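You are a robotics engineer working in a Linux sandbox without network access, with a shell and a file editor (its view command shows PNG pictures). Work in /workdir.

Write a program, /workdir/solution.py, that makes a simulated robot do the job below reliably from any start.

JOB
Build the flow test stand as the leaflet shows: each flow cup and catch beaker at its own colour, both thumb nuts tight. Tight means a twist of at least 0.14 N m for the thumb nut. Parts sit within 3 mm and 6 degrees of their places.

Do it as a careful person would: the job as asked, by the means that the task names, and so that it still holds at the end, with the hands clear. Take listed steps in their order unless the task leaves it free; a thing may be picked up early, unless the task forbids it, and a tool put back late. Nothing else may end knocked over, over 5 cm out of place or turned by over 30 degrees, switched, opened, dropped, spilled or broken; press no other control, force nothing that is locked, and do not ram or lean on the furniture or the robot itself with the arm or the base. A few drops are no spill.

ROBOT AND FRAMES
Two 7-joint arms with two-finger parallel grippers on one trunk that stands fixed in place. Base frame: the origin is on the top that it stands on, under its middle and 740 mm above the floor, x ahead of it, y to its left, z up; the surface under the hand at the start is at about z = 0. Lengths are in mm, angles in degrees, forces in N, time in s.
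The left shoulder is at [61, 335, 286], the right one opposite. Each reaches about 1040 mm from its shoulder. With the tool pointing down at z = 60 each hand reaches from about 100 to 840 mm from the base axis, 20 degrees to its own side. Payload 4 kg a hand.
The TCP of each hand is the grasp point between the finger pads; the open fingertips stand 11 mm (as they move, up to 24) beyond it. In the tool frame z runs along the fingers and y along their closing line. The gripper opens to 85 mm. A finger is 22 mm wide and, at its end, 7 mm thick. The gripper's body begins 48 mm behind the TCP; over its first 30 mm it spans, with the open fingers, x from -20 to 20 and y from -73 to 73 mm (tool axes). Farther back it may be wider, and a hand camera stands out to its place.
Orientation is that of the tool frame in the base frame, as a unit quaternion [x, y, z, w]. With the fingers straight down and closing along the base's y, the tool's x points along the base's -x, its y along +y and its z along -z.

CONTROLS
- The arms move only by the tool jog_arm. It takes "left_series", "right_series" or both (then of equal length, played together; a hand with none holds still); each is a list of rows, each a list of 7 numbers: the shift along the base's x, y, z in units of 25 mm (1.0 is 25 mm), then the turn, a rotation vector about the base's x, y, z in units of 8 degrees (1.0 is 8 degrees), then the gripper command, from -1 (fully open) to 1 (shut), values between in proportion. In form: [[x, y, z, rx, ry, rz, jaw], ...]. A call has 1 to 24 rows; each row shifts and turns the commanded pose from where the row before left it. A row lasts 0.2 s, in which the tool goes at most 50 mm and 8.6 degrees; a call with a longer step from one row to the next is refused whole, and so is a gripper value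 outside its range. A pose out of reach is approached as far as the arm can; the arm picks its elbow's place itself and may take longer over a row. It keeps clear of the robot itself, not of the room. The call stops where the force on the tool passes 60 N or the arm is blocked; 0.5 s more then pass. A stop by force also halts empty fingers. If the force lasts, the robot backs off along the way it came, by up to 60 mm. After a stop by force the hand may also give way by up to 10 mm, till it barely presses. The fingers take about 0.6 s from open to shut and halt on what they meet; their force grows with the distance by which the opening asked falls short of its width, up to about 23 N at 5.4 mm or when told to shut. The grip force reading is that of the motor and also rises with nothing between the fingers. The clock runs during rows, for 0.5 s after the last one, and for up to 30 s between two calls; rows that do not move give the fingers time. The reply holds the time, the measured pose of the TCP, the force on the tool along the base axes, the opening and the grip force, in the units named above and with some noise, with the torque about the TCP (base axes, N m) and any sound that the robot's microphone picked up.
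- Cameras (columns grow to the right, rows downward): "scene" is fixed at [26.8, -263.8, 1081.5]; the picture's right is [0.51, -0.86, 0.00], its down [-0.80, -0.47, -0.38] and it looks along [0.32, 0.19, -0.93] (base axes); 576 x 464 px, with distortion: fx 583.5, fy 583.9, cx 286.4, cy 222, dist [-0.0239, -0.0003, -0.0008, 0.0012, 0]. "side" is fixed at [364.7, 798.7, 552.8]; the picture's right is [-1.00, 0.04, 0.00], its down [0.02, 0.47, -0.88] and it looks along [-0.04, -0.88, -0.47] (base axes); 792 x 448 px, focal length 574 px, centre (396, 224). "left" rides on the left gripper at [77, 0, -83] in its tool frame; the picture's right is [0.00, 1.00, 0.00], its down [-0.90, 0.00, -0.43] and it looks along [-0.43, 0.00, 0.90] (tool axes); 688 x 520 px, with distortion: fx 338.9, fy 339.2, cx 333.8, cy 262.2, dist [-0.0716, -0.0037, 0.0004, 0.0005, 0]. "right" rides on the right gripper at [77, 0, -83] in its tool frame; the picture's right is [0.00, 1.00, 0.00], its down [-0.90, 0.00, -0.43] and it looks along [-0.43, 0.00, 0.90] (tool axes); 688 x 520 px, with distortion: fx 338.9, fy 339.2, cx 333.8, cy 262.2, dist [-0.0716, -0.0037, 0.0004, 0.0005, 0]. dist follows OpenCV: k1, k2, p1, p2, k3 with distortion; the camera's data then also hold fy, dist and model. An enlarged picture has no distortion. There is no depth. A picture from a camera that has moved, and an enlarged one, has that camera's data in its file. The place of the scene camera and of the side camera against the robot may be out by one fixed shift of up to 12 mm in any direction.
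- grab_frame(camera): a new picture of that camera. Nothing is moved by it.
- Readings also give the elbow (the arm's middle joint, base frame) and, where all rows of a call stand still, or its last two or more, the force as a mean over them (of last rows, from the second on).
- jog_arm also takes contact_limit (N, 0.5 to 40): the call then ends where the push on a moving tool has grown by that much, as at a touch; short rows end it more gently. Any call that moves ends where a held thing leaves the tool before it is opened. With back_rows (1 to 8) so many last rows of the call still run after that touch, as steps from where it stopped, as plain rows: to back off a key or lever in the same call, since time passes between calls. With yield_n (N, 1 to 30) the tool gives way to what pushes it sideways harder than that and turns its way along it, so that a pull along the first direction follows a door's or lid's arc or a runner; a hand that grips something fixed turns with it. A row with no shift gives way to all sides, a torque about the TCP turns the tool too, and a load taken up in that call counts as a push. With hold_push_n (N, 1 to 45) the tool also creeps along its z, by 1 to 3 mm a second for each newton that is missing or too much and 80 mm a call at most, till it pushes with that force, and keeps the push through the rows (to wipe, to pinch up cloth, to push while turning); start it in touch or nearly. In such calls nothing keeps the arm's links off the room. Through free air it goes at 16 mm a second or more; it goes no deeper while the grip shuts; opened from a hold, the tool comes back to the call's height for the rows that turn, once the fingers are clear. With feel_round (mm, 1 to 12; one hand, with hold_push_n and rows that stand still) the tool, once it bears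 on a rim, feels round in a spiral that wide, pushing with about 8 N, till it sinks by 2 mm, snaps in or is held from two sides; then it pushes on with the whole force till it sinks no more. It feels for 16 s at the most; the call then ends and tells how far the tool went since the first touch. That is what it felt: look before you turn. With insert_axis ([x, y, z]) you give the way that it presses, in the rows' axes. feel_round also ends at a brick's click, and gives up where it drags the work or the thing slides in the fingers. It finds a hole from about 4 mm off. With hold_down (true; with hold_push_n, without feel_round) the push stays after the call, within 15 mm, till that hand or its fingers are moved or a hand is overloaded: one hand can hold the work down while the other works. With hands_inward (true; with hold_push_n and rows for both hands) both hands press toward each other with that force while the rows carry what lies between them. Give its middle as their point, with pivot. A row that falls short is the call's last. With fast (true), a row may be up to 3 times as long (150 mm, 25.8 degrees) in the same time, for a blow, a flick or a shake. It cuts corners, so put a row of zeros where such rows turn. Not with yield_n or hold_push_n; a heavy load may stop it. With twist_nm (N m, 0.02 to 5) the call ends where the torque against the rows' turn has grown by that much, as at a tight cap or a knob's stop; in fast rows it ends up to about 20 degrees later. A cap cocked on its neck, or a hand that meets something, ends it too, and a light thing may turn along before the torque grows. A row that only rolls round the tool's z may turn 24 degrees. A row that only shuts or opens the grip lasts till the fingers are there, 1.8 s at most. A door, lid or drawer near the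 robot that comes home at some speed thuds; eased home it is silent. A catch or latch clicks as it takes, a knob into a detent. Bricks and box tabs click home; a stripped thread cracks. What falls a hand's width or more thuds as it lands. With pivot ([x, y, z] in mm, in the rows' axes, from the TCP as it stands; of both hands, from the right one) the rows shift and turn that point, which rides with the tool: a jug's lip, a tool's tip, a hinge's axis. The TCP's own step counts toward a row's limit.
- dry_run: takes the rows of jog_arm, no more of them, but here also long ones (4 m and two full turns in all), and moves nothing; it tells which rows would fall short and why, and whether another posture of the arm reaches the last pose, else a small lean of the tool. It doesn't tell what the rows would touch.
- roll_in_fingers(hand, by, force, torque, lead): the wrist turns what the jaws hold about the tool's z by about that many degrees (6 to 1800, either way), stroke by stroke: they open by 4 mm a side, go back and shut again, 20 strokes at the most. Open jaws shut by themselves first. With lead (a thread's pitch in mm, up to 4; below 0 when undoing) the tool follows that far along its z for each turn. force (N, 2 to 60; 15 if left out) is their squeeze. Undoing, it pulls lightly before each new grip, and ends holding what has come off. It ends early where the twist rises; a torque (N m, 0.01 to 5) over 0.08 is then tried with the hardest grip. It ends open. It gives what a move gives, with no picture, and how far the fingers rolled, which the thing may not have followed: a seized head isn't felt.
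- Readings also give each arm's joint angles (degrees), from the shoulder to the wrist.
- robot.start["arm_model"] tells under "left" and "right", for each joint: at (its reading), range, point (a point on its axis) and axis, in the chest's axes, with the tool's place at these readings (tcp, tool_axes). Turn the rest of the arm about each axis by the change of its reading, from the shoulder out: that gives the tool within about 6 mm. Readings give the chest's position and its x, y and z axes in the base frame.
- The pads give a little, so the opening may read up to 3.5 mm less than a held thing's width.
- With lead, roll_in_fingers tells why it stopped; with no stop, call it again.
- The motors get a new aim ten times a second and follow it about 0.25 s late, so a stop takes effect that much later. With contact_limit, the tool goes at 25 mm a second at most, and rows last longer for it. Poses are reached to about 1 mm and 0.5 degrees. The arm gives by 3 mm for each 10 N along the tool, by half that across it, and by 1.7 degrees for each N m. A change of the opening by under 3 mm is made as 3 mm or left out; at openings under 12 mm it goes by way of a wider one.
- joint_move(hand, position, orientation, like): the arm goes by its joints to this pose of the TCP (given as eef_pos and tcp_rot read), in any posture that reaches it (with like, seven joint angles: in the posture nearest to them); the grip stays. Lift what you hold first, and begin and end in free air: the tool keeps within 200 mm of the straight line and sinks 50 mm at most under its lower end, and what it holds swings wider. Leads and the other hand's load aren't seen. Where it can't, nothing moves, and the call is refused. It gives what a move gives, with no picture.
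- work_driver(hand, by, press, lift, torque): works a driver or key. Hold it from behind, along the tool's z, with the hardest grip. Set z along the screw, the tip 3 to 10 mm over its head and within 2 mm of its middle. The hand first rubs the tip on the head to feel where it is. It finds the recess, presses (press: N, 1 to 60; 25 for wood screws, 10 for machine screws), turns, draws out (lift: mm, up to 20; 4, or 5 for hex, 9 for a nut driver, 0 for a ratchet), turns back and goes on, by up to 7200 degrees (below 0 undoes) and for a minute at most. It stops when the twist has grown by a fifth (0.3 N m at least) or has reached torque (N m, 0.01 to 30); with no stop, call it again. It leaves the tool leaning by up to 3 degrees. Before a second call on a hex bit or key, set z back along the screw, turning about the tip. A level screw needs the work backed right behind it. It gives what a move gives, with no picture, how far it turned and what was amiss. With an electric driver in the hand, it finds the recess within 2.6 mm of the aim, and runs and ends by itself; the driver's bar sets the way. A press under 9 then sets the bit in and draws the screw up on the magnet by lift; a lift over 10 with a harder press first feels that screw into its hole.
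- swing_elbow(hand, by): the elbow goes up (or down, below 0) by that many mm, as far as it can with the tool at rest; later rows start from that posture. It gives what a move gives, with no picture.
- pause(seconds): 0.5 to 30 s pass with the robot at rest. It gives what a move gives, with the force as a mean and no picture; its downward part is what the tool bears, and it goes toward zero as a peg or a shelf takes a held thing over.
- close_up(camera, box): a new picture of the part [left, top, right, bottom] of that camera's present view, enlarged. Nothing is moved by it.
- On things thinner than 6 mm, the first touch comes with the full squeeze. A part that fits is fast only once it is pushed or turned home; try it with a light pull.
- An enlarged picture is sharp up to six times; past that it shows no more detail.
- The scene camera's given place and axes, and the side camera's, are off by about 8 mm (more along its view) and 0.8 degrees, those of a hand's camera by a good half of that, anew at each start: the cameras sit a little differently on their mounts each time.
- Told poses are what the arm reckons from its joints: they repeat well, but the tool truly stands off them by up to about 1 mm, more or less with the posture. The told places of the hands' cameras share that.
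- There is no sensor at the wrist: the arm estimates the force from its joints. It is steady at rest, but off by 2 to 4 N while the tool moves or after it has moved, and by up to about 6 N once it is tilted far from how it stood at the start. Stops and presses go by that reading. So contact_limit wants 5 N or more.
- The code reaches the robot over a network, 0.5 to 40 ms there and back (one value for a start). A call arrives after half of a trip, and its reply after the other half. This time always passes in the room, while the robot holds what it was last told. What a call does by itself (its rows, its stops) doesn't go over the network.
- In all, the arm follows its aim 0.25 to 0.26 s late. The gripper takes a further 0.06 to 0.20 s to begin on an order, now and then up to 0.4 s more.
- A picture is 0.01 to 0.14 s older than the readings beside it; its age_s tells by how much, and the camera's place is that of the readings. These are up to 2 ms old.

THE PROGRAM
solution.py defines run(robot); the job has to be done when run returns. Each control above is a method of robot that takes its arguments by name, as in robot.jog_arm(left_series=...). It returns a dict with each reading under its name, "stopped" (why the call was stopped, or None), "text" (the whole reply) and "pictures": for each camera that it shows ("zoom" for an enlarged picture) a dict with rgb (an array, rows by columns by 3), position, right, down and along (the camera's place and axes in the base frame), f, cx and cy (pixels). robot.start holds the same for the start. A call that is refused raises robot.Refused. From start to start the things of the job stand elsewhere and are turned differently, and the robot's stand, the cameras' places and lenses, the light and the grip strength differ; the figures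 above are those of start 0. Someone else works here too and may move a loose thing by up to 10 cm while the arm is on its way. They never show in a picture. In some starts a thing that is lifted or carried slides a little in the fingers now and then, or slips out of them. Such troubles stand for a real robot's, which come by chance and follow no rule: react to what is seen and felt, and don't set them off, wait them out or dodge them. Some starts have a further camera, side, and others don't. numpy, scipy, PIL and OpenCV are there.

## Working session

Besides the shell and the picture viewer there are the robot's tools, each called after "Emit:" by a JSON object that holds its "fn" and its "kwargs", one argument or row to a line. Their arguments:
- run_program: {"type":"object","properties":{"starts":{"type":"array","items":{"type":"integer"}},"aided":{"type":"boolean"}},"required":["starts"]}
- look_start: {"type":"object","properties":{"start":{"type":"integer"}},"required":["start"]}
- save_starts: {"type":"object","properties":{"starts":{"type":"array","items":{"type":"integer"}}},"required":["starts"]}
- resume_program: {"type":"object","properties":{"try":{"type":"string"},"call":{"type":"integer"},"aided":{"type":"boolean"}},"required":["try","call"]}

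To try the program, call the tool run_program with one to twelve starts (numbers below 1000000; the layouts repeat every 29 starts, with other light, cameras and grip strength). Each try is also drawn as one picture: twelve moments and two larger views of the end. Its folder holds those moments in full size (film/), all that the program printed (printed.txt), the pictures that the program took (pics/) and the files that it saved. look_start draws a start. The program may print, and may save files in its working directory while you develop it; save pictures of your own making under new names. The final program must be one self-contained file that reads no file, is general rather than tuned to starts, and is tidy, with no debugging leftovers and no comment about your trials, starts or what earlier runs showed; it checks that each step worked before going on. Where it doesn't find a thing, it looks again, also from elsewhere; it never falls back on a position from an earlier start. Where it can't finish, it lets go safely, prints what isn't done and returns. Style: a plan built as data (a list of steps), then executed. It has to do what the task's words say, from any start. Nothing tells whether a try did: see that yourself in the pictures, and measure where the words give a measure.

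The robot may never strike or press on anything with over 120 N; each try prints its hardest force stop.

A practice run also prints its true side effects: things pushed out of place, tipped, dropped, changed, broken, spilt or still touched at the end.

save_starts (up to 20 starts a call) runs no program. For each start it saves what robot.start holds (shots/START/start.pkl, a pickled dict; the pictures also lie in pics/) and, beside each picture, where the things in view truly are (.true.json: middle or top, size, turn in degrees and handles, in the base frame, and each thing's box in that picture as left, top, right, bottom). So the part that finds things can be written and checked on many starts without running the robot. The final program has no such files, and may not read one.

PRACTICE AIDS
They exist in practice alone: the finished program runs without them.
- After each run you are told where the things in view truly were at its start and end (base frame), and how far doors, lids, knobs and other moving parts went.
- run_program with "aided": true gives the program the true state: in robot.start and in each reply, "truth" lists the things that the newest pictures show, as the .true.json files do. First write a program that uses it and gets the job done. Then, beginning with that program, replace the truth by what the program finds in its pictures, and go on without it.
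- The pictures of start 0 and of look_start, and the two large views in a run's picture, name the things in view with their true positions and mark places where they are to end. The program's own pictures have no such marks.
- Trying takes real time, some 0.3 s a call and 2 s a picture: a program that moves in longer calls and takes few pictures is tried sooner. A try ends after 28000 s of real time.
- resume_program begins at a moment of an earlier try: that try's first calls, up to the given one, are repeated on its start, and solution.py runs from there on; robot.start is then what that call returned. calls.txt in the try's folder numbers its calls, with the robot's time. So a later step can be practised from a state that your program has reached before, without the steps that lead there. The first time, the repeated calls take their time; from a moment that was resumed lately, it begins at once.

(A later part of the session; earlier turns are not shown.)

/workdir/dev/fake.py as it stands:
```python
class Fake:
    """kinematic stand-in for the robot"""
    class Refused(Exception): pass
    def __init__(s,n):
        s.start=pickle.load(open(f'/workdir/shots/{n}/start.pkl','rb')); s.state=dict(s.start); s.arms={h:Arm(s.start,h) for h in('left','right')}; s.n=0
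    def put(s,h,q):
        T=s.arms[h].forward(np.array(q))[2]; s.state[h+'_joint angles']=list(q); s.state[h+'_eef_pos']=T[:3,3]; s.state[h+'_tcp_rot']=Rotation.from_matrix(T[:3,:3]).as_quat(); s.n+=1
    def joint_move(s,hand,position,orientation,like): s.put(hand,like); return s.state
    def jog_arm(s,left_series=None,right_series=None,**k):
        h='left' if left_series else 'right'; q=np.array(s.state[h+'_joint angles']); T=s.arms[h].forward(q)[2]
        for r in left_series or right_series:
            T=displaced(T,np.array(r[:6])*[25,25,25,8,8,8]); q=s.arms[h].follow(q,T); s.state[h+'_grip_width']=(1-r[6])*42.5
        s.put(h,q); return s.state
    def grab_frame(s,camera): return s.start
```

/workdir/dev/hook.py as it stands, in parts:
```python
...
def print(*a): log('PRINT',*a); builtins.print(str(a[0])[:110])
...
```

```bash
cd /workdir && ls runs | tail -30; ls runs/018_start29 | head -20; ls runs/018_start29/film; ls dev; cat dev/hook.py; cat dev/t28.py; cat dev/ed.py
```

```text
011_start18
012_start0
012_start4
013_start0
013_start1
013_start11
013_start16
013_start18
013_start19
013_start2
013_start3
013_start4
013_start9
014_start1
014_start19
015_start1
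016_start1
016_start19
016_start2
017_start18
017_start19
017_start2
017_start6
018_start29
018_start30
018_start32
018_start33
018_start34
018_start35
018_start36
c0069_001.jpg
c0076_002.jpg
c0082_003.jpg
c0082_004.jpg
c0086_005.jpg
c0086_006.jpg
c0090_007.jpg
c0090_008.jpg
c0095_009.jpg
c0095_010.jpg
c0098_011.jpg
c0098_012.jpg
c0103_013.jpg
c0103_014.jpg
c0108_015.jpg
c0108_016.jpg
c0114_017.jpg
c0122_018.jpg
c0125_019.jpg
c0131_020.jpg
00_0s.png
01_42s.png
02_96s.png
03_172s.png
04_243s.png
05_336s.png
06_420s.png
07_684s.png
08_1040s.png
09_1288s.png
10_1523s.png
11_1767s.png
ba.py
ba2.py
cal0.pkl
cal1.pkl
cal11.pkl
cal16.pkl
cal18.pkl
cal19.pkl
cal2.pkl
cal3.pkl
cal4.pkl
cal9.pkl
calm5.pkl
collect.py
det0.pkl
det1.pkl
det11.pkl
det16.pkl
det18.pkl
det19.pkl
det2.pkl
det3.pkl
det4.pkl
det9.pkl
dims.py
e1.py
e2.py
e3.py
e4.py
e5.py
e6.py
e7.py
ed.py
fake.py
hook.py
lg.sh
lib.py
m5.py
m6.py
meas1.py
meas2.py
rect.py
rv.py
short.py
sm.sh
t.py
t1.py
t10.py
t11.py
t12.py
t13.py
t14.py
t15.py
t16.py
t17.py
t18.py
t19.py
t2.py
t20.py
t21.py
t22.py
t23.py
t24.py
t25.py
t26.py
t27.py
t28.py
t29.py
t3.py
t30.py
t31.py
t32.py
t4.py
t5.py
t6.py
t7.py
t8.py
t9.py
xlib.py
# ---- development hooks
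import pickle,builtins,time,sys,traceback,os
np.set_printoptions(precision=2,suppress=True,linewidth=200)
LOG=open('log.txt','w'); MOV=open('moves.txt','w'); DEV={'n':0,'t':0,'B':None,'k':0,'fits':[],'step':''}
def log(*a): builtins.print(f"[{DEV['n']} {DEV['t']:.0f}s]",*a,file=LOG,flush=True)
def print(*a): log('PRINT',*a); builtins.print(str(a[0])[:110])
def _rel(p): return apply(inverse(DEV['B'].stand),np.array([p]))[0].round(1)
class _Robot:
    def __init__(s,r): s.r=r; s.start=r.start; s.Refused=r.Refused
    def __getattr__(s,name):
        def f(**k):
            try: r=getattr(s.r,name)(**k)
            except s.Refused as e: log('REFUSED',name,e); raise
            DEV['n']+=1; DEV['t']=r.get('time_s',DEV['t'])
            side=k.get('hand') or ('left' if 'left_series' in k else 'right')
            if name=='roll_in_fingers' or 'feel_round' in k: log(name,r['stopped'],r.get('fingers rolled'),r[side+'_eef_pos'],r[side+'_grip_width'],r[side+'_joint angles'][6],r[side+'_force'])
            elif r.get('stopped'): log(name,'STOP',r['stopped'][:110],r[side+'_force'],_rel(r[side+'_eef_pos']) if DEV['B'].fixed else '')
            if side+'_eef_pos' in r: builtins.print(DEV['n'],DEV['t'],name,side,r[side+'_eef_pos'],r[side+'_grip_width'],r[side+'_joint angles'],file=MOV,flush=True)
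            if 'sound' in r.get('text','').lower() or 'heard' in r.get('text','').lower(): log('SOUND',[l for l in r['text'].split('\n') if 'sound' in l.lower() or 'heard' in l.lower()])
            return r
        return f
def _pack(v): return dict(told=v.told,focal=v.focal,centre=v.centre,distortion=v.distortion,size=v.size,side=v.hand.side,width=v.devwidth,tool=v.fingers.pose,n=v.devn)
_look=Arms.look
def _l(self,hand):
    v=_look(self,hand); v.devn=DEV['n']; v.devwidth=hand.width; v.devp=_pack(v); pickle.dump(v.devp,open('views.pkl','ab')); return v
Arms.look=_l
def _crop(v,t,half,label,blockers=()):
    size=300; c=t.pose[:3,3]; u=v.project(c[None])[0]; r=min(half*v.focal[0]/max((c-v.eye)@v.pose[:3,2],30),330); k=size/2/r
    if r>=330: u=v.size/2
    M=np.array([[k,0,size/2-k*u[0]],[0,k,size/2-k*u[1]]]); im=cv2.warpAffine(v.rgb,M,(size,size),flags=cv2.INTER_LINEAR); im=(255*(im/255.)**.7).astype(np.uint8)
    p,_=visible_edges(t,v,blockers)
    for x,y in np.rint(v.project(apply(t.pose,p))*k+M[:,2]).astype(int):
        if 0<=x<size and 0<=y<size: im[y:y+1,x:x+2]=(255,0,0)
    cv2.putText(im,label,(2,12),0,.42,(255,255,0)); DEV['k']+=1; cv2.imwrite(f"c{DEV['n']:04d}_{DEV['k']:03d}.jpg",im[...,::-1],[1,85])
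_fit=fit; NAMES={k.shape:k.name for k in(BEAKER,CUP,PLUNGER,LEG,BRIDGE,PLATE,NUT,LEVEL,TIMER)}; NAMES[BASE]='base'
def fit(thing,views,blockers=(),*a,**k):
    r=_fit(thing,views,blockers,*a,**k); f=sys._getframe(1); who=f.f_code.co_name
    who={'find_base':'drift'}.get(who,who)
    if who=='fitted' and sys._getframe(2).f_code.co_name=='confirm': who='confirm'
    if who in('confirm','fitted','drift','sits_at','refit','is_gone','against_base') or(who=='<genexpr>' and thing.shape is NUT.shape and len(a)==2 and a[0][0]==1):
        if who=='fitted' and sys._getframe(2).f_code.co_name!='measure_hold': return r
        if who=='fitted': who='firm' if a[0] is FIRM else 'slid'
        m=motion_between(thing.pose,r.pose); v=views[0]
        if who in('firm','slid'): R=v.fingers.pose[:3,:3]; m=np.r_[m[:3]@R,m[3:]@R]
        if who=='is_gone' and(r.support>.45 or r.edges<=60): return r
        log('   ',who,NAMES[thing.shape].split()[-1],f'{len(views)}v sup {r.support:.2f} n {r.edges}',m.round(1 if who!='drift' else 2))
        pickle.dump(dict(n=[v.devn for v in views],told=[v.told for v in views],who=who,name=NAMES[thing.shape],start=thing.pose,pose=r.pose,args=a,support=r.support,blockers=[(NAMES[b.shape],b.pose) for b in blockers if b.shape in NAMES and b is not thing],mount=[v.hand.mount for v in views]),open('fits.pkl','ab'))
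        if who not in('firm','against_base') and(who!='drift' or r.support<.5):
            for v in views: _crop(v,Thing(thing.shape,r.pose),thing.shape.bounds.high.max()*1.5+8,f"{v.devn} {who} {r.support:.2f}",[b for b in blockers if b is not thing])
    return r
def _wrap(cls,name,after=None,before=None):
    g=getattr(cls,name)
    def f(self,*a,**k):
        DEV['B']=self; t0=time.process_time()
        if before: before(self,*a,**k)
        r=g(self,*a,**k)
        if after: after(self,r,time.process_time()-t0,*a,**k)
        return r
    setattr(cls,name,f)
def _parts(B): return ' | '.join(f"{p.colour[:2]} {p.kind.name.split()[-1][:4]} "+('NONE' if p.pose is None else f"{_rel(p.position).round().astype(int).tolist()} t{angle_between(p.pose[:3,2],Z):.0f} s{getattr(p,'score',0):.2f}") for p in B.parts if p in DEV['miss'])
def _state(B,s): pickle.dump(dict(vs=[[v.devn for v in p.views] for p in B.parts],step=s.text,done=[x.text for x in B.done],last=[p.last_seen for p in B.parts],stand=B.stand,mounts=[h.mount for h in B.hands],poses=[p.pose for p in B.parts],built={k:B.parts.index(p) for k,p in B.built.items()},n=DEV['n']),open('states.pkl','ab'))
_wrap(Builder,'find_in',lambda B,r,t,views,*a:(log(f'found {len(views)}v {t:.0f}s',_parts(B)),pickle.dump(dict(views=[v.devn for v in views],args=a,before=DEV['before'],after=[p.pose for p in B.parts],stand=B.stand,mounts=[h.mount for h in B.hands]),open('finds.pkl','ab'))),lambda B,*a:DEV.update(miss=B.missing(),before=[p.pose for p in B.parts]))
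_wrap(Builder,'perform',None,lambda B,s:(log('==== STEP',s.text,f'rss {__import__("resource").getrusage(0).ru_maxrss//1024} cpu {time.process_time():.0f}'),_state(B,s)))
_wrap(Builder,'choose',lambda B,r,t,s:log(f'plan {t:.1f}s',r[1].hand.side,'direct' if r[2] else 'RELAY',f'cost {r[1].cost:.1f} at',_rel(r[0].position),f'tilt {angle_between(r[0].pose[:3,2],Z):.0f} slant {angle_between(r[1].pick.tool[:3,2],-Z):.0f}/{angle_between(r[1].place.tool[:3,2],-Z):.0f} w {r[1].grip.width} open {r[1].pick.opening} way',len(r[1].pick.way),'to',_rel(r[1].place.tool[:3,3])))
_wrap(Builder,'reach_for',lambda B,r,t,p,c:log('reached',r,c.hand.width))
_wrap(Builder,'lower',lambda B,r,t,h,s:log(f'lowered {r:.1f}','off',(h.load.position-s[:3,3])[:2]))
_wrap(Builder,'gauge',lambda B,r,t,hs,s:log(f'  gauge misfit {misfit(hs[0].load,r):.1f}',motion_between(twin(s.kind,r,hs[0].load.pose),hs[0].load.pose).round(1)))
_wrap(Builder,'side_view',lambda B,r,t,h,s,a:log(f'side view {r} {t:.1f}s',_rel((h.pose@h.told_camera)[:3,3]),h.posture))
_wrap(Builder,'survey')
_wrap(Builder,'set_aside',None,lambda B,h:log('set aside'))
_run=run
def _resume(robot):
    d,call=open('/workdir/dev/resume.txt').read().split(); d='/workdir/runs/'+d; call=int(call); f=open(d+'/states.pkl','rb')
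    while True:
        st=pickle.load(f)
        if st['n']==call: break
    now=robot.start; robot.start=pickle.load(open(d+'/start.pkl','rb')); pickle.dump(robot.start,open('start.pkl','wb')); DEV['n']=call
    def survey(B):
        B.fixed=furniture(st['stand'])
        for h,m in zip(B.hands,st['mounts']): h.mount=m
        for p,T in zip(B.parts,st['poses']): p.pose=T
        B.built={k:B.parts[i] for k,i in st['built'].items()}; B.call('pause',seconds=.5)
        for h in B.hands: h.opening=h.width
        B.done={s for s in PLAN if s.text in st['done']}
        for p,T in zip(B.parts,st['last']): p.last_seen=T
    Builder.survey=survey
def run(robot):
    robot=_Robot(robot)
    if 'arm_model' in robot.start and robot.start['time_s']<.1: pickle.dump(robot.start,open('start.pkl','wb'))
    else: _resume(robot)
    try: _run(robot)
    except Exception: log(traceback.format_exc()); raise
    log('CPU',time.process_time())
exec(open('dev/rv.py').read()); exec(open('dev/fake.py').read())
def builder(name,call=None):
    R=Run(name); st=[s for s in R.states if call in(None,s['n'])][0]; B=Builder(Fake(int(name.split('start')[1])%29),PLAN); B.fixed=furniture(st['stand'])
    if name.startswith('017'): B.parts.sort(key=lambda p:p.kind in(PLATE,BEAKER,NUT))
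    for p,T in zip(B.parts,st['poses']): p.pose=T
    B.built={k:B.parts[i] for k,i in st['built'].items()}; B.done={s for s in PLAN if s.text in st['done']}
    for h in B.hands: B.robot.put(h.side,PARKED)
    for h in B.hands: h.read(B.robot.state)
    return B,[s for s in PLAN if s.text==st['step']][0],R
def rel(B,p): return apply(inverse(B.stand),np.array([p]))[0].round()
def tname(B,t): return ([k for k,v in B.fixed.items() if v is t] or [getattr(getattr(t,'kind',0),'name','pole' if t is POLE else 'arm/col')])[0]
def sub(f,a,b,n=1):
    s=open(f).read(); assert s.count(a)>=1,(f,a); open(f,'w').write(s.replace(a,b) if n==0 else s.replace(a,b,n))
def between(f,a,b,new):
    s=open(f).read(); i=s.index(a); j=s.index(b,i) if b else len(s); open(f,'w').write(s[:i]+new+s[j:])
A,B,C,D,E,F,G,H,I=sorted(__import__('glob').glob('/workdir/src/[a-i]_*.py')); HOOK='/workdir/dev/hook.py'
```

View /workdir/start0/pics/000_scene.png

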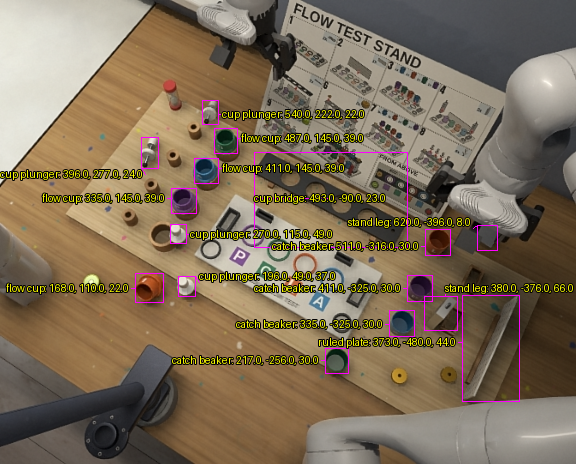

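```bash
cd /workdir && ls runs/018_start29 | grep -v '^c0'; ls runs/018_start29/pics | tail -3; cat mont.py; python3 - <<'E'
from PIL import Image
im=Image.open('/workdir/runs/018_start29/film/11_1767s.png'); print(im.size)
E
```

```text
calls.txt
film
film.png
finds.pkl
fits.pkl
log.txt
moves.txt
pics
printed.txt
solution.py
start.pkl
states.pkl
views.pkl
838_right.png
845_left.json
845_left.png
import sys
from PIL import Image
def mont(out,files,cols=3,scale=1.0):
    ims=[Image.open(f).convert('RGB') for f in files]
    W=max(i.size[0] for i in ims);H=max(i.size[1] for i in ims)
    rows=(len(ims)+cols-1)//cols
    o=Image.new('RGB',(W*cols,H*rows))
    for k,i in enumerate(ims): o.paste(i,((k%cols)*W,(k//cols)*H))
    if scale!=1: o=o.resize((int(o.size[0]*scale),int(o.size[1]*scale)),Image.LANCZOS)
    o.save(out)
if __name__=='__main__':
    mont(sys.argv[1],sys.argv[4:],int(sys.argv[2]),float(sys.argv[3]))
(640, 400)
```

```bash
cd /workdir && F=""; for s in 29 32 35 36; do F="$F $(ls runs/018_start$s/pics/*.png | sort -V | tail -2)"; done; python3 mont.py m0.png 4 0.72 $F
```

```text
(no output)
```

View /workdir/m0.png

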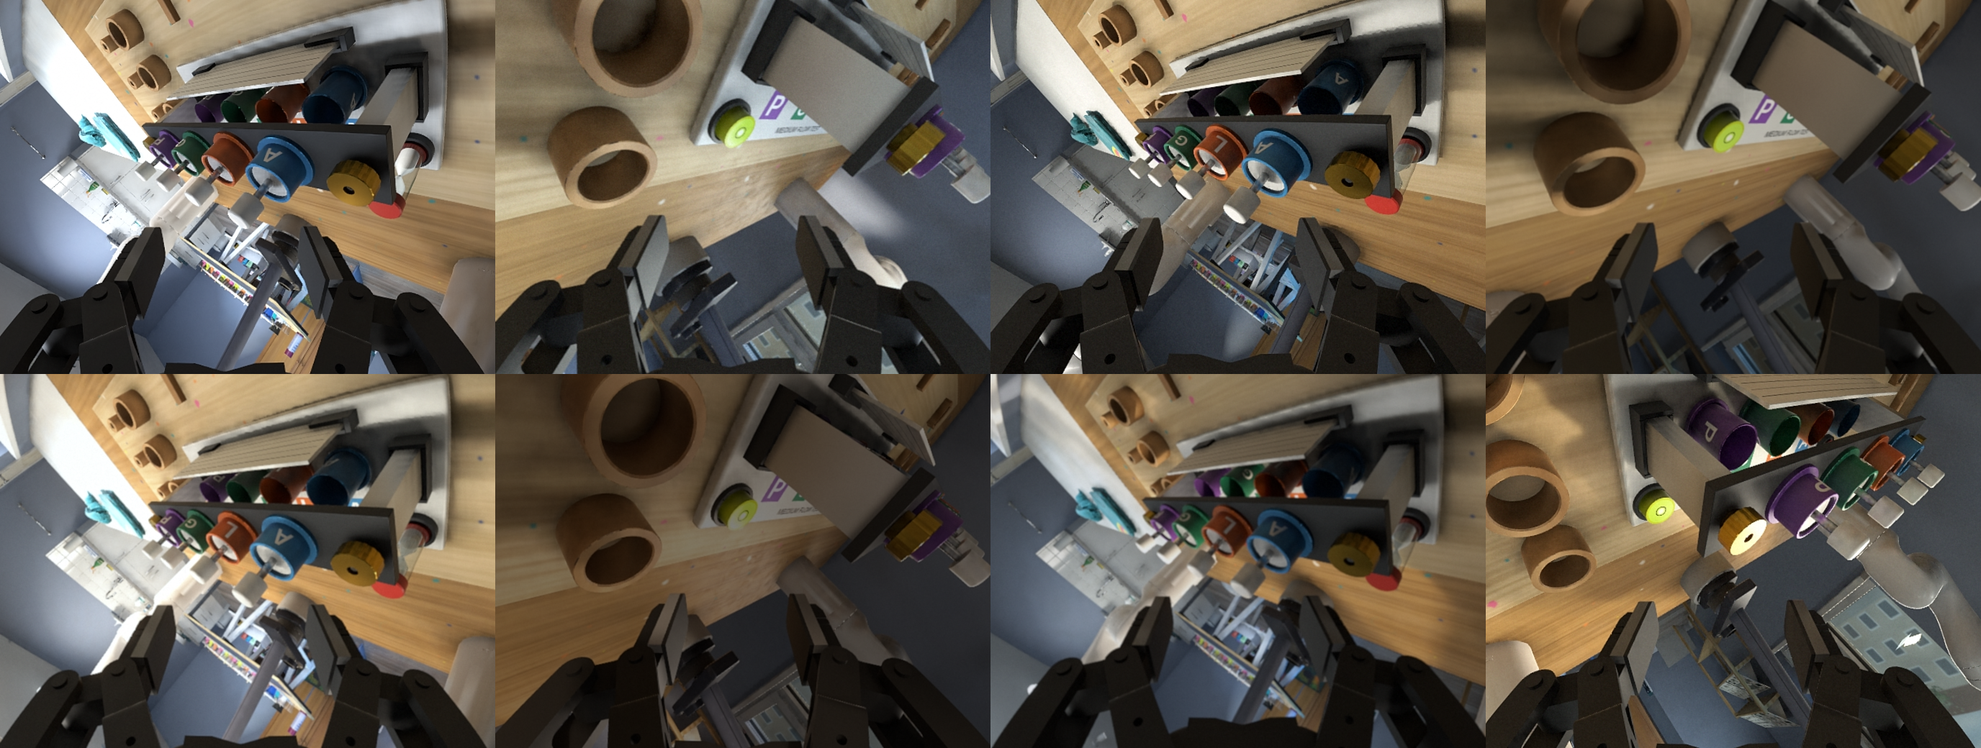

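```bash
cd /workdir && python3 -c "
import json
d=json.load(open('shots/5/pics/000_scene.true.json')) if 0 else None
import glob
f=glob.glob('shots/5/**/*scene*.true.json',recursive=True)[0]
d=json.load(open(f))
for t in (d if isinstance(d,list) else d['things']):
    if 'plunger' in str(t): print(t)
"; for s in 29 30 32 35 36; do echo == $s; grep -E 'STEP plunger|sits_at plunger|lowered|plan |feel|jog_arm' runs/018_start$s/log.txt | awk '/STEP plunger/{f=1} f' | cut -c1-150 | grep -v STOP | head -34; done
```

```text
{'name': 'cup plunger', 'centre': [151.0, 194.0, 37.0], 'size': [31.0, 30.0, 74.0], 'yaw': 64.0, 'tilt': 0, 'foot_top_z': [0.0, 74.0], 'box': [307, 330, 322, 345]}
{'name': 'cup plunger', 'centre': [289.0, 266.0, 24.0], 'size': [31.0, 30.0, 74.0], 'yaw': 136.0, 'tilt': 100, 'foot_top_z': [2.0, 45.0], 'box': [229, 335, 260, 352]}
{'name': 'cup plunger', 'centre': [488.0, 380.0, 24.0], 'size': [31.0, 30.0, 74.0], 'yaw': -55.0, 'tilt': 100, 'foot_top_z': [2.0, 45.0], 'box': [126, 347, 161, 362]}
{'name': 'cup plunger', 'centre': [526.0, 290.0, 24.0], 'size': [31.0, 30.0, 74.0], 'yaw': 33.0, 'tilt': 100, 'foot_top_z': [-1.0, 49.0], 'box': [137, 294, 157, 326]}
== 29
[483 1227s] ==== STEP plunger into the purple cup rss 248 cpu 82
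[483 1227s] plan 4.4s right direct cost 0.4 at [-152.4  138.7   37.5] tilt 0 slant 0/0 w 18 open 40.0 way 1 to [ -0.1  87.  187.7]
[500 1260s] lowered 0.3 off [0.64 0.42]
[505 1265s]     sits_at plunger 1v sup 0.81 n 84 [ 0.9  0.6 -0.7  0.2 -0.4 -0. ]
[505 1265s] ==== STEP plunger into the green cup rss 248 cpu 88
[505 1265s] plan 4.0s left direct cost 6.9 at [ 46.4 367.5  24.8] tilt 98 slant 23/75 w 18 open 40.0 way 1 to [ 16.3  38.  180.5]
[528 1310s] lowered -1.6 off [-0.2 -0.1]
[533 1315s]     sits_at plunger 1v sup 0.92 n 59 [-0.1 -0.1 -0.4 -0.4  0.2  0. ]
[533 1315s] ==== STEP plunger into the orange cup rss 248 cpu 93
[533 1315s] plan 11.9s right RELAY cost 8.8 at [-72.  175.3  26.2] tilt 68 slant 22/9 w 31 open 53.0 way 1 to [-207.7  200.    32.1]
[553 1365s] lowered -1.5 off [-0.68 -0.72]
[557 1370s] plan 4.1s right direct cost 7.3 at [-202.3  198.9   11.1] tilt 98 slant 8/90 w 18 open 40.0 way 1 to [ 10.6 -47.8 175.5]
[573 1405s] lowered 1.0 off [-0.44  0.69]
[587 1425s] lowered -0.6 off [-0.05  0.05]
[594 1430s]     sits_at plunger 2v sup 0.90 n 158 [-0.3  0.2 -0.6  0.1 -0.4  0. ]
[594 1430s] ==== STEP plunger into the blue cup rss 351 cpu 113
[594 1430s] plan 12.7s left RELAY cost 6.9 at [191.  312.3  23.9] tilt 113 slant 16/6 w 31 open 53.0 way 1 to [139.8  40.   39.4]
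[612 1472s] lowered 0.5 off [0.05 0.15]
[616 1477s] plan 8.3s left RELAY cost 6.4 at [140.7  37.9  24.9] tilt 101 slant 4/6 w 31 open 53.0 way 1 to [ -80.2 -279.8   39.4]
[632 1511s] lowered -1.7 off [-0.15 -0.7 ]
[636 1515s] plan 2.0s right direct cost 5.9 at [ -79.  -283.5   24.5] tilt 100 slant 40/60 w 18 open 40.0 way 1 to [  13.8 -100.4  181.1]
[657 1552s] lowered -0.3 off [0.33 0.21]
[661 1556s] ==== STEP plunger into the blue cup rss 351 cpu 138
[661 1556s] plan 2.9s right direct cost 6.1 at [-199.  -375.8   15.4] tilt 100 slant 55/45 w 18 open 40.0 way 1 to [ 15.  -95.7 184.4]
[679 1596s] lowered -0.4 off [0.33 0.1 ]
[693 1617s] lowered -0.9 off [0.18 0.2 ]
[700 1622s]     sits_at plunger 2v sup 0.91 n 202 [ 0.8 -0.6 -1.  -0.6 -0.8 -0. ]
[700 1622s] plan 0.7s left direct cost 0.5 at [176.8 392.6  46.7] tilt 0 slant 0/0 w 26 open 48.0 way 1 to [ -64.4 -142.   110.7]
[723 1660s] lowered 5.2 off [-0.54 -0.02]
[724 1663s] jog_arm stopped in row 2 (left hand): it sank and bears again, or is held from two sides; the commanded pose is now the measured one None 
[729 1668s] plan 0.5s right direct cost 3.0 at [-232.9  304.8    8. ] tilt 0 slant 0/0 w 29.5 open 51.5 way 1 to [-64.4 142.   57.4]
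[752 1705s] lowered 0.3 off [0.36 0.52]
[756 1710s] plan 0.2s right direct cost 2.7 at [-179.5  140.4    8.4] tilt 0 slant 0/0 w 29.5 open 51.5 way 1 to [-64.4 142.   57.4]
[772 1737s] lowered -2.1 off [ 0.23 -0.  ]
== 30
[500 1306s] ==== STEP plunger into the purple cup rss 249 cpu 82
[500 1306s] plan 2.7s left direct cost 1.3 at [ 58.1 448.1  37.2] tilt 0 slant 0/0 w 18 open 40.0 way 1 to [ -0.1  85.9 187.6]
[526 1353s] lowered -0.0 off [ 0.61 -0.04]
[531 1358s]     sits_at plunger 1v sup 0.90 n 105 [-0.4  0.8  0.3  0.4  0.1 -0. ]
[531 1358s] ==== STEP plunger into the green cup rss 249 cpu 85
[531 1358s] plan 2.6s right direct cost 2.5 at [-176.6  307.2   37.3] tilt 0 slant 15/15 w 18 open 40.0 way 1 to [  0.2  25.6 187.2]
[555 1406s] lowered -1.1 off [-0.35  0.02]
[560 1411s]     sits_at plunger 1v sup 0.93 n 112 [-0.2 -0.4  0.3 -0.3  1.  -0. ]
[560 1411s] ==== STEP plunger into the orange cup rss 249 cpu 89
[560 1411s] plan 2.3s left direct cost 6.6 at [139.3 428.9  24.4] tilt 99 slant 42/60 w 18 open 40.0 way 1 to [ 15.6 -24.8 182.6]
[580 1458s] lowered 0.1 off [ 0.27 -0.19]
[585 1463s]     sits_at plunger 1v sup 0.93 n 104 [ 0.3  0.2 -0.6 -0.8  3.1  0. ]
[585 1463s] ==== STEP plunger into the blue cup rss 249 cpu 92
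[585 1463s] plan 21.8s right RELAY cost 8.2 at [-15.4 431.6  24.5] tilt 98 slant 16/16 w 31 open 53.0 way 1 to [-52.2 382.4  40. ]
[593 1500s] plan 0.3s left direct cost 6.4 at [-11.6 433.1  20.1] tilt 98 slant 55/45 w 18 open 40.0 way 1 to [ 15.6 -82.5 181.8]
[619 1554s] lowered -0.7 off [-0.11  0.21]
[624 1559s]     sits_at plunger 1v sup 0.95 n 101 [ 1.  -0.7 -0.5  1.4  4.7  0. ]
[627 1563s]     sits_at plunger 1v sup 0.92 n 107 [ 0.6 -1.  -0.4  0.8  4.8  0. ]
[627 1563s] ==== STEP plunger into the blue cup rss 369 cpu 117
[627 1563s] plan 0.2s left direct cost 0.3 at [  2.1 -88.3 145.5] tilt 0 slant 0/0 w 18 open 40.0 way 2 to [ -0.3 -87.3 187.6]
[651 1605s] lowered -2.4 off [0.98 0.17]
[671 1636s] lowered -1.8 off [-0.4   0.16]
[678 1642s]     sits_at plunger 2v sup 0.22 n 214 [ 0.5  0.7 -0.6 -0.8  0.2  0. ]
[682 1656s] ==== STEP plunger into the blue cup rss 369 cpu 127
[682 1656s] plan 0.2s left direct cost 0.4 at [ -0.3 -87.3 146. ] tilt 0 slant 0/0 w 18 open 40.0 way 2 to [ -0.3 -87.3 187.6]
[690 1667s] ==== STEP plunger into the blue cup rss 369 cpu 127
[815 1923s] ==== STEP plunger into the blue cup rss 369 cpu 138
[921 2118s] ==== STEP plunger into the blue cup rss 369 cpu 147
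[1016 2319s] ==== STEP plunger into the blue cup rss 369 cpu 154
[1121 2516s] ==== STEP plunger into the blue cup rss 369 cpu 163
[1214 2708s] ==== STEP plunger into the blue cup rss 369 cpu 171
[1316 2899s] ==== STEP plunger into the blue cup rss 369 cpu 181
[1409 3092s] ==== STEP plunger into the blue cup rss 369 cpu 188
[1512 3285s] ==== STEP plunger into the blue cup rss 369 cpu 198
== 32
[469 1277s] ==== STEP plunger into the purple cup rss 247 cpu 76
[469 1277s] plan 4.4s right direct cost 5.5 at [ 60.7 360.8  24.4] tilt 98 slant 23/75 w 18 open 40.0 way 1 to [ 12.7  73.9 180.5]
[488 1318s] lowered -0.6 off [-0.9  -0.09]
[493 1323s]     sits_at plunger 1v sup 0.93 n 63 [ 0.1 -0.2 -1.3  0.  -0.2 -0. ]
[493 1323s] ==== STEP plunger into the green cup rss 247 cpu 81
[493 1323s] plan 15.8s left RELAY cost 7.1 at [190.3 327.2  24.4] tilt 97 slant 8/6 w 31 open 53.0 way 1 to [140.   39.8  39.4]
[511 1377s] lowered -2.6 off [-0.08 -0.43]
[515 1381s] plan 4.0s left direct cost 6.1 at [139.6  41.9  24.4] tilt 100 slant 40/60 w 18 open 40.0 way 1 to [ -8.9  12.6 181.1]
[536 1435s] lowered -0.1 off [0.51 0.55]
[541 1440s]     sits_at plunger 1v sup 0.88 n 104 [ 0.6 -0.3 -0.5  2.4 -1.8 -0. ]
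[541 1440s] ==== STEP plunger into the orange cup rss 352 cpu 103
[541 1440s] plan 10.8s left RELAY cost 11.1 at [-23.8 342.2  24.5] tilt 99 slant 16/16 w 31 open 53.0 way 1 to [-16.2 514.   32.1]
[555 1476s] lowered -2.1 off [ 0.37 -0.38]
[559 1480s] plan 3.5s right direct cost 7.7 at [-19.8 499.   10.7] tilt 98 slant 53/45 w 18 open 40.0 way 1 to [ 17.  -38.7 179.7]
[586 1535s] lowered 9.8 off [-0.82  0.01]
[587 1541s] jog_arm stopped in row 2 (right hand): it sank and bears again, or is held from two sides; the commanded pose is now the measured one None
[605 1565s] lowered -0.1 off [0.03 0.79]
[612 1571s]     sits_at plunger 2v sup 0.87 n 203 [ 0.3  0.9 -1.2 -0.1 -0.5  0. ]
[612 1571s] ==== STEP plunger into the blue cup rss 352 cpu 123
[612 1571s] plan 33.7s right RELAY cost 8.4 at [-126.8  193.9   24.8] tilt 99 slant 9/9 w 18 open 25.0 way 1 to [-173.3  120.    27.5]
[618 1614s] plan 1.7s right direct cost 8.6 at [-125.6  193.7   20.5] tilt 97 slant 7/90 w 18 open 25.0 way 1 to [   5.6 -105.6  168. ]
[636 1647s] lowered 11.8 off [0.14 0.88]
[637 1654s] jog_arm stopped in row 2 (right hand): it sank and bears again, or is held from two sides; the commanded pose is now the measured one None
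[646 1670s] lowered -1.9 off [-0.1  -0.22]
[650 1674s] ==== STEP plunger into the blue cup rss 352 cpu 162
[650 1674s] plan 4.2s right direct cost 6.3 at [ 120.6 -221.2   20.6] tilt 97 slant 37/60 w 18 open 40.0 way 1 to [  14.8 -101.7  177.1]
[671 1720s] lowered 6.9 off [-0.23 -0.45]
[672 1737s] jog_arm None None [359.4, -90.7, 177.3] 17.6 149.9 [3.4, 1.5, 10.8]
[686 1757s] lowered -1.6 off [-0.19  0.  ]
[693 1763s]     sits_at plunger 2v sup 0.88 n 200 [-0.7  0.5 -1.1  0.2  0.1  0. ]
[693 1763s] plan 0.7s left direct cost 0.6 at [119.2 415.8  46.7] tilt 0 slant 0/0 w 26 open 48.0 way 1 to [ -64.4 -142.   110.7]
[711 1798s] lowered 0.6 off [ 0.43 -0.57]
[716 1803s] plan 1.2s right direct cost 3.8 at [-67.4 197.9  17.1] tilt 0 slant 0/0 w 29.5 open 43.5 way 1 to [-64.4 142.   57.4]
[737 1838s] lowered -1.7 off [0.02 0.36]
== 35
[532 1357s] ==== STEP plunger into the purple cup rss 249 cpu 106
[532 1357s] plan 5.4s right direct cost 2.2 at [-81.2 237.7  35. ] tilt 49 slant 19/30 w 18 open 40.0 way 1 to [ -2.1  92.9 188.5]
[547 1401s] lowered -0.6 off [ 0.39 -0.2 ]
[552 1406s]     sits_at plunger 1v sup 0.90 n 96 [-0.5  0.7 -0.2  0.8 -0.2 -0. ]
[552 1406s] ==== STEP plunger into the green cup rss 249 cpu 113
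[552 1406s] plan 4.5s right direct cost 5.7 at [-13.5 346.   24.5] tilt 98 slant 23/75 w 18 open 40.0 way 1 to [ 13.2  15.7 180.5]
[572 1446s] lowered -0.4 off [-0.47  0.81]
[577 1450s]     sits_at plunger 1v sup 0.80 n 84 [-0.1 -0.  -0.2 -0.4 -0.   0. ]
[577 1450s] ==== STEP plunger into the orange cup rss 249 cpu 118
[577 1450s] plan 4.0s right direct cost 8.0 at [ 94.3 342.   24.6] tilt 99 slant 24/75 w 18 open 25.0 way 1 to [  9.8 -44.7 180.4]
[600 1503s] lowered -0.2 off [-0.73  0.8 ]
[616 1526s] lowered -0.3 off [-0.33 -0.21]
[623 1531s]     sits_at plunger 2v sup 0.77 n 207 [-0.   0.2 -0.7 -0.4 -0.3 -0. ]
[623 1531s] ==== STEP plunger into the blue cup rss 249 cpu 127
[623 1531s] plan 9.6s left RELAY cost 5.9 at [173.8 430.3  24.8] tilt 99 slant 6/6 w 31 open 53.0 way 1 to [140.  499.8  26.4]
[639 1573s] lowered 0.4 off [-0.26 -0.33]
[643 1578s] plan 2.5s right direct cost 5.6 at [139.5 499.4  15.4] tilt 99 slant 39/60 w 18 open 40.0 way 1 to [ 13.9 -99.8 181.1]
[666 1626s] lowered 0.3 off [0.03 0.04]
[671 1631s]     sits_at plunger 1v sup 0.93 n 102 [-1.1  1.2 -0.8  0.5 -0.5 -0. ]
[671 1631s] plan 0.7s left direct cost 0.7 at [179.4 325.9  46.6] tilt 0 slant 0/0 w 26 open 48.0 way 1 to [ -64.4 -142.   110.7]
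[690 1664s] lowered 0.2 off [-0.01  0.33]
[695 1669s] plan 0.6s right direct cost 2.5 at [-102.9  355.8   17.4] tilt 0 slant 0/0 w 29.5 open 51.5 way 1 to [-64.4 142.   57.4]
[722 1711s] lowered 0.4 off [0.09 0.24]
[726 1716s] plan 42.7s right RELAY cost 14.4 at [-180.4  139.9    8. ] tilt 180 slant 45/45 w 29.5 open 51.5 way 1 to [-180.    79.    27.8]
[740 1779s] lowered 0.7 off [-0.24  0.35]
[744 1784s] plan 4.5s right direct cost 9.7 at [-182.1   60.5   15. ] tilt 89 slant 44/45 w 29.5 open 36.5 way 1 to [-67.8 154.6  55.3]
[748 1793s] plan 4.5s left direct cost 8.3 at [-182.1   60.2   14.9] tilt 90 slant 30/60 w 29.5 open 51.5 way 1 to [-73.9 132.5  54.7]
[756 1813s] plan 4.6s right direct cost 10.7 at [-181.9   61.2   15.1] tilt 90 slant 31/60 w 29.5 open 43.5 way 1 to [-78.2 150.   53.9]
[779 1860s] lowered -2.8 off [ 0.28 -0.03]
[791 1878s]     sits_at plunger 1v sup 0.78 n 106 [-0.5  0.9  0.1  3.6  1.3  0. ]
[791 1878s]     sits_at plunger 1v sup 0.74 n 104 [ 0.3 -0.2 -1.  -1.1 -0.7 -0. ]
[791 1878s]     sits_at plunger 1v sup 0.77 n 107 [-0.6  1.4 -0.3  2.2  0.9  0. ]
[791 1878s]     sits_at plunger 1v sup 0.93 n 103 [-1.5  0.9 -0.6  0.5  0.3  0. ]
== 36
[669 1483s] ==== STEP plunger into the purple cup rss 249 cpu 93
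[669 1483s] plan 7.8s left direct cost 5.6 at [ 51.6 418.7  24.3] tilt 103 slant 43/60 w 18 open 40.0 way 1 to [ 12.1  93.9 186.1]
[687 1536s] lowered -0.8 off [ 0.21 -0.19]
[692 1541s]     sits_at plunger 1v sup 0.92 n 101 [ 0.6 -0.4 -1.3 -3.   5.5 -0. ]
[695 1544s]     sits_at plunger 1v sup 0.93 n 101 [ 1.2  0.3 -1.3 -1.   1.3  0. ]
[695 1544s] ==== STEP plunger into the green cup rss 249 cpu 102
[695 1544s] plan 6.8s left direct cost 6.8 at [133.9 384.6  24.5] tilt 99 slant 24/75 w 18 open 32.0 way 1 to [ 16.2  38.7 178. ]
[711 1582s] lowered -0.2 off [-0.17 -0.14]
[716 1587s]     sits_at plunger 1v sup 0.89 n 88 [-0.   0.7 -0.7  0.4 -0.6 -0. ]
[716 1587s] ==== STEP plunger into the orange cup rss 249 cpu 109
[716 1587s] plan 2.7s left direct cost 9.4 at [-104.9  384.1   24.7] tilt 99 slant 24/75 w 18 open 25.0 way 1 to [ 16.4 -20.  180.5]
[739 1639s] lowered -1.5 off [ 0.21 -0.55]
[756 1663s] lowered -1.2 off [-0.69  0.46]
[763 1668s]     sits_at plunger 2v sup 0.80 n 195 [-0.7 -0.9 -0.7  1.6 -1.6 -0. ]
[763 1668s] ==== STEP plunger into the blue cup rss 249 cpu 116
[763 1668s] plan 18.0s right RELAY cost 12.6 at [-53.5 314.1  24.8] tilt 99 slant 6/6 w 18 open 25.0 way 1 to [140.   79.5  36.9]
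[781 1719s] lowered -0.1 off [0.52 0.42]
[785 1723s] plan 3.2s right direct cost 5.7 at [140.6  39.7  24.4] tilt 100 slant 40/60 w 18 open 40.0 way 1 to [ 16.6 -96.1 181.1]
[803 1768s] lowered -0.0 off [-0.8  0.3]
[818 1789s] lowered -0.2 off [ 0.32 -0.24]
[825 1795s]     sits_at plunger 2v sup 0.88 n 205 [ 0.8 -0.1 -0.8  0.4 -0.8  0. ]
[825 1795s] plan 0.7s left direct cost 1.5 at [ 42.6 357.5  46.8] tilt 0 slant 0/0 w 26 open 48.0 way 1 to [ -64.4 -142.   110.7]
[843 1831s] lowered 0.0 off [ 0.28 -0.45]
[848 1836s] plan 1.3s right direct cost 4.9 at [-267.5  269.5    8. ] tilt 0 slant 15/15 w 29.5 open 51.5 way 1 to [-67.4 142.   58.1]
[875 1880s] lowered -1.3 off [1.5 0.4]
[886 1894s]     sits_at plunger 1v sup 0.70 n 102 [ 2.1  0.7 -0.9 -2.   2.4 -0. ]
[886 1894s]     sits_at plunger 1v sup 0.81 n 106 [-0.2 -0.2 -0.5 -0.5 -0.6  0. ]
[886 1894s]     sits_at plunger 1v sup 0.77 n 107 [-1.2 -0.9 -0.3  1.  -3.1  0. ]
[886 1894s]     sits_at plunger 1v sup 0.87 n 104 [-0.6 -0.3 -0.5 -0.7 -1.   0. ]
[892 1904s]     sits_at plunger 1v sup 0.65 n 131 [ 2.2 -0.8 -0.1  2.7 -1.1 -0. ]
```

```bash
cd /workdir && cat dev/rv.py dev/fake.py dev/lib.py | cut -c1-220; grep -n 'STEP' runs/018_start33/log.txt | head -12; grep -n 'STEP' runs/018_start34/log.txt | tail -18 | head -8
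```

```text
# helpers to reload a run's views and fits
exec(open('/workdir/dev/lib.py').read())
def loadall(f):
    out=[]
    with open(f,'rb') as fh:
        while True:
            try: out.append(pickle.load(fh))
            except EOFError: return out
class Run:
    def __init__(s,name):
        s.dir='/workdir/runs/'+name; s.vd={d['n']:d for d in loadall(s.dir+'/views.pkl')}; s.states=loadall(s.dir+'/states.pkl')
        s.fits=loadall(s.dir+'/fits.pkl') if os.path.exists(s.dir+'/fits.pkl') else []
        s.finds=loadall(s.dir+'/finds.pkl') if os.path.exists(s.dir+'/finds.pkl') else []
        s.hands={h:H(h) for h in('right','left')}; st=(s.states or s.finds)[0]; s.stand=st['stand']
        for h,m in zip(s.hands.values(),st['mounts']): h.mount=m
        s.files=dict(zip(sorted(s.vd),sorted([f for f in glob.glob(s.dir+'/pics/*.png') if not os.path.basename(f).startswith('000_')],key=lambda f:int(os.path.basename(f).split('_')[0]))[-len(s.vd):]))
    def view(s,n):
        d=dict(s.vd[n]); d['rgb']=np.array(Image.open(s.files[n]).convert('RGB')); v=unpack(d,s.hands); v.n=n; return v
SH={k.name:k.shape for k in(BEAKER,CUP,PLUNGER,LEG,BRIDGE,PLATE,NUT,LEVEL,TIMER)}; SH['base']=BASE
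KD={k.name:k for k in(BEAKER,CUP,PLUNGER,LEG,BRIDGE,PLATE,NUT,LEVEL,TIMER)}
class Fake:
    """kinematic stand-in for the robot"""
    class Refused(Exception): pass
    def __init__(s,n):
        s.start=pickle.load(open(f'/workdir/shots/{n}/start.pkl','rb')); s.state=dict(s.start); s.arms={h:Arm(s.start,h) for h in('left','right')}; s.n=0
    def put(s,h,q):
        T=s.arms[h].forward(np.array(q))[2]; s.state[h+'_joint angles']=list(q); s.state[h+'_eef_pos']=T[:3,3]; s.state[h+'_tcp_rot']=Rotation.from_matrix(T[:3,:3]).as_quat(); s.n+=1
    def joint_move(s,hand,position,orientation,like): s.put(hand,like); return s.state
    def jog_arm(s,left_series=None,right_series=None,**k):
        h='left' if left_series else 'right'; q=np.array(s.state[h+'_joint angles']); T=s.arms[h].forward(q)[2]
        for r in left_series or right_series:
            T=displaced(T,np.array(r[:6])*[25,25,25,8,8,8]); q=s.arms[h].follow(q,T); s.state[h+'_grip_width']=(1-r[6])*42.5
        s.put(h,q); return s.state
    def grab_frame(s,camera): return s.start
import pickle,time,sys,glob,json,os
from PIL import Image
for _f in sorted(glob.glob('/workdir/src/*.py')): exec(compile(open(_f).read(),_f,'exec'))
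np.set_printoptions(precision=2,suppress=True,linewidth=190)
def truth(s):
    th={}
    for f in glob.glob(f'/workdir/shots/{s%29}/pics/*.true.json'):
        for t in json.load(open(f))['things']: th[(t['name'],tuple(t['centre']))]=t
    return list(th.values())
def true_stand(s):
    b=[t for t in truth(s) if t['name']=='cup bridge'][0]['centre']; return shift([b[0]-145,b[1],0.])
class H:
    def __init__(s,side): s.side=side; s.mount=frame()
def unpack(d,hands):
    v=View.__new__(View)
    for k in('rgb','told','focal','centre','distortion','size'): setattr(v,k,d[k])
    v.mask=None; v.hand=hands[d['side']]; v.fingers=Thing(gripper(round(d['width'])),d['tool']); return v
def load_survey(s):
    d=pickle.load(open(sorted(glob.glob(f'/workdir/runs/*_start{s}/survey.pkl'))[-1],'rb')); hands={h:H(h) for h in('left','right')}
    return hands,[unpack(v,hands) for v in d['cal']],[unpack(v,hands) for v in d['survey']],d['stand']
def sheet(ims,cols,out='m0.png',scale=1):
    h=max(i.shape[0] for i in ims); w=max(i.shape[1] for i in ims); o=np.zeros((h*((len(ims)+cols-1)//cols),w*cols,3),np.uint8)
    for k,i in enumerate(ims): o[k//cols*h:k//cols*h+i.shape[0],k%cols*w:k%cols*w+i.shape[1]]=i
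    if scale!=1: o=cv2.resize(o,None,fx=scale,fy=scale,interpolation=cv2.INTER_AREA)
    Image.fromarray(o).save('/workdir/'+out)
def overlay(v,things,blockers=(),im=None,col=(255,0,0),scale=1,dense=False):
    im=(v.rgb if im is None else im).copy()
    if im.shape[1]==v.rgb.shape[1] and scale!=1: im=cv2.resize(im,None,fx=scale,fy=scale,interpolation=cv2.INTER_CUBIC)
    for t in things:
        p,_=visible_edges(t,v,blockers)
        for u in (v.project(apply(t.pose,p))+.5)*scale-.5:
            x,y=np.rint(u).astype(int); im[max(y,0):y+1+(scale>2),max(x,0):x+1+(scale>2)]=col
    return im
def crop(v,things,centre,half,size=360,blockers=(),gamma=.75,col=(255,0,0)):
    u=v.project(np.array([centre]))[0]; r=half*v.focal[0]/((np.array(centre)-v.eye)@v.pose[:3,2]); k=size/2/r
    M=np.array([[k,0,size/2-k*u[0]],[0,k,size/2-k*u[1]]]); im=cv2.warpAffine(v.rgb,M,(size,size),flags=cv2.INTER_CUBIC)
    im=(255*(im/255.)**gamma).astype(np.uint8)
    for t in things:
        p,_=visible_edges(t,v,blockers)
        for x,y in np.rint(v.project(apply(t.pose,p))*k+M[:,2]).astype(int):
            if 0<=x<size and 0<=y<size: im[y:y+2,x:x+2]=col
    return im
def calibrated(s):
    hands,cal,sur,stand=load_survey(s)
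    st=[calibrate(hands[h],stand,[v for v in cal if v.hand.side==h]) for h in hands]
    for v in cal+sur: v.__dict__.pop('hidden',None)
    st=[calibrate(hands[h],x[0],[v for v in cal if v.hand.side==h],[v for v in sur if v.hand.side==h]) for h,x in zip(hands,st)]
    for v in cal+sur: v.__dict__.pop('hidden',None)
    return hands,cal,sur,displaced(st[0][0],motion_between(st[0][0],st[1][0])/2),st
def ready(s):
    hands,cal,sur,_=load_survey(s); m,stand=pickle.load(open(f'/workdir/dev/cal{s}.pkl','rb'))
    for h in hands: hands[h].mount=m[h]
    return cal,sur,stand
KIND={'stand leg':'leg','cup bridge':'bridge','catch beaker':'beaker','flow cup':'cup','cup plunger':'plunger','ruled plate':'plate'}
4:[112 274s] ==== STEP ruled plate into its slots rss 250 cpu 52
38:[145 327s] ==== STEP purple beaker into its ring rss 250 cpu 56
57:[167 360s] ==== STEP green beaker into its ring rss 250 cpu 58
76:[194 401s] ==== STEP orange beaker into its ring rss 250 cpu 59
95:[220 440s] ==== STEP blue beaker into its ring rss 250 cpu 61
116:[245 502s] ==== STEP left leg into its socket rss 250 cpu 62
135:[272 550s] ==== STEP right leg into its socket rss 250 cpu 64
137:[273 564s] ==== STEP right leg into its socket rss 250 cpu 76
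140:[286 599s] ==== STEP right leg into its socket rss 250 cpu 91
143:[298 644s] ==== STEP right leg into its socket rss 250 cpu 105
146:[310 680s] ==== STEP right leg into its socket rss 250 cpu 119
149:[322 714s] ==== STEP right leg into its socket rss 250 cpu 133
294:[389 1056s] ==== STEP green cup into the bridge rss 248 cpu 69
316:[408 1087s] ==== STEP orange cup into the bridge rss 248 cpu 70
338:[430 1119s] ==== STEP blue cup into the bridge rss 248 cpu 71
360:[451 1152s] ==== STEP plunger into the purple cup rss 248 cpu 72
409:[493 1218s] ==== STEP plunger into the green cup rss 248 cpu 80
431:[520 1276s] ==== STEP plunger into the orange cup rss 248 cpu 85
461:[565 1378s] ==== STEP plunger into the blue cup rss 352 cpu 100
470:[587 1420s] ==== STEP plunger into the blue cup rss 352 cpu 107
```

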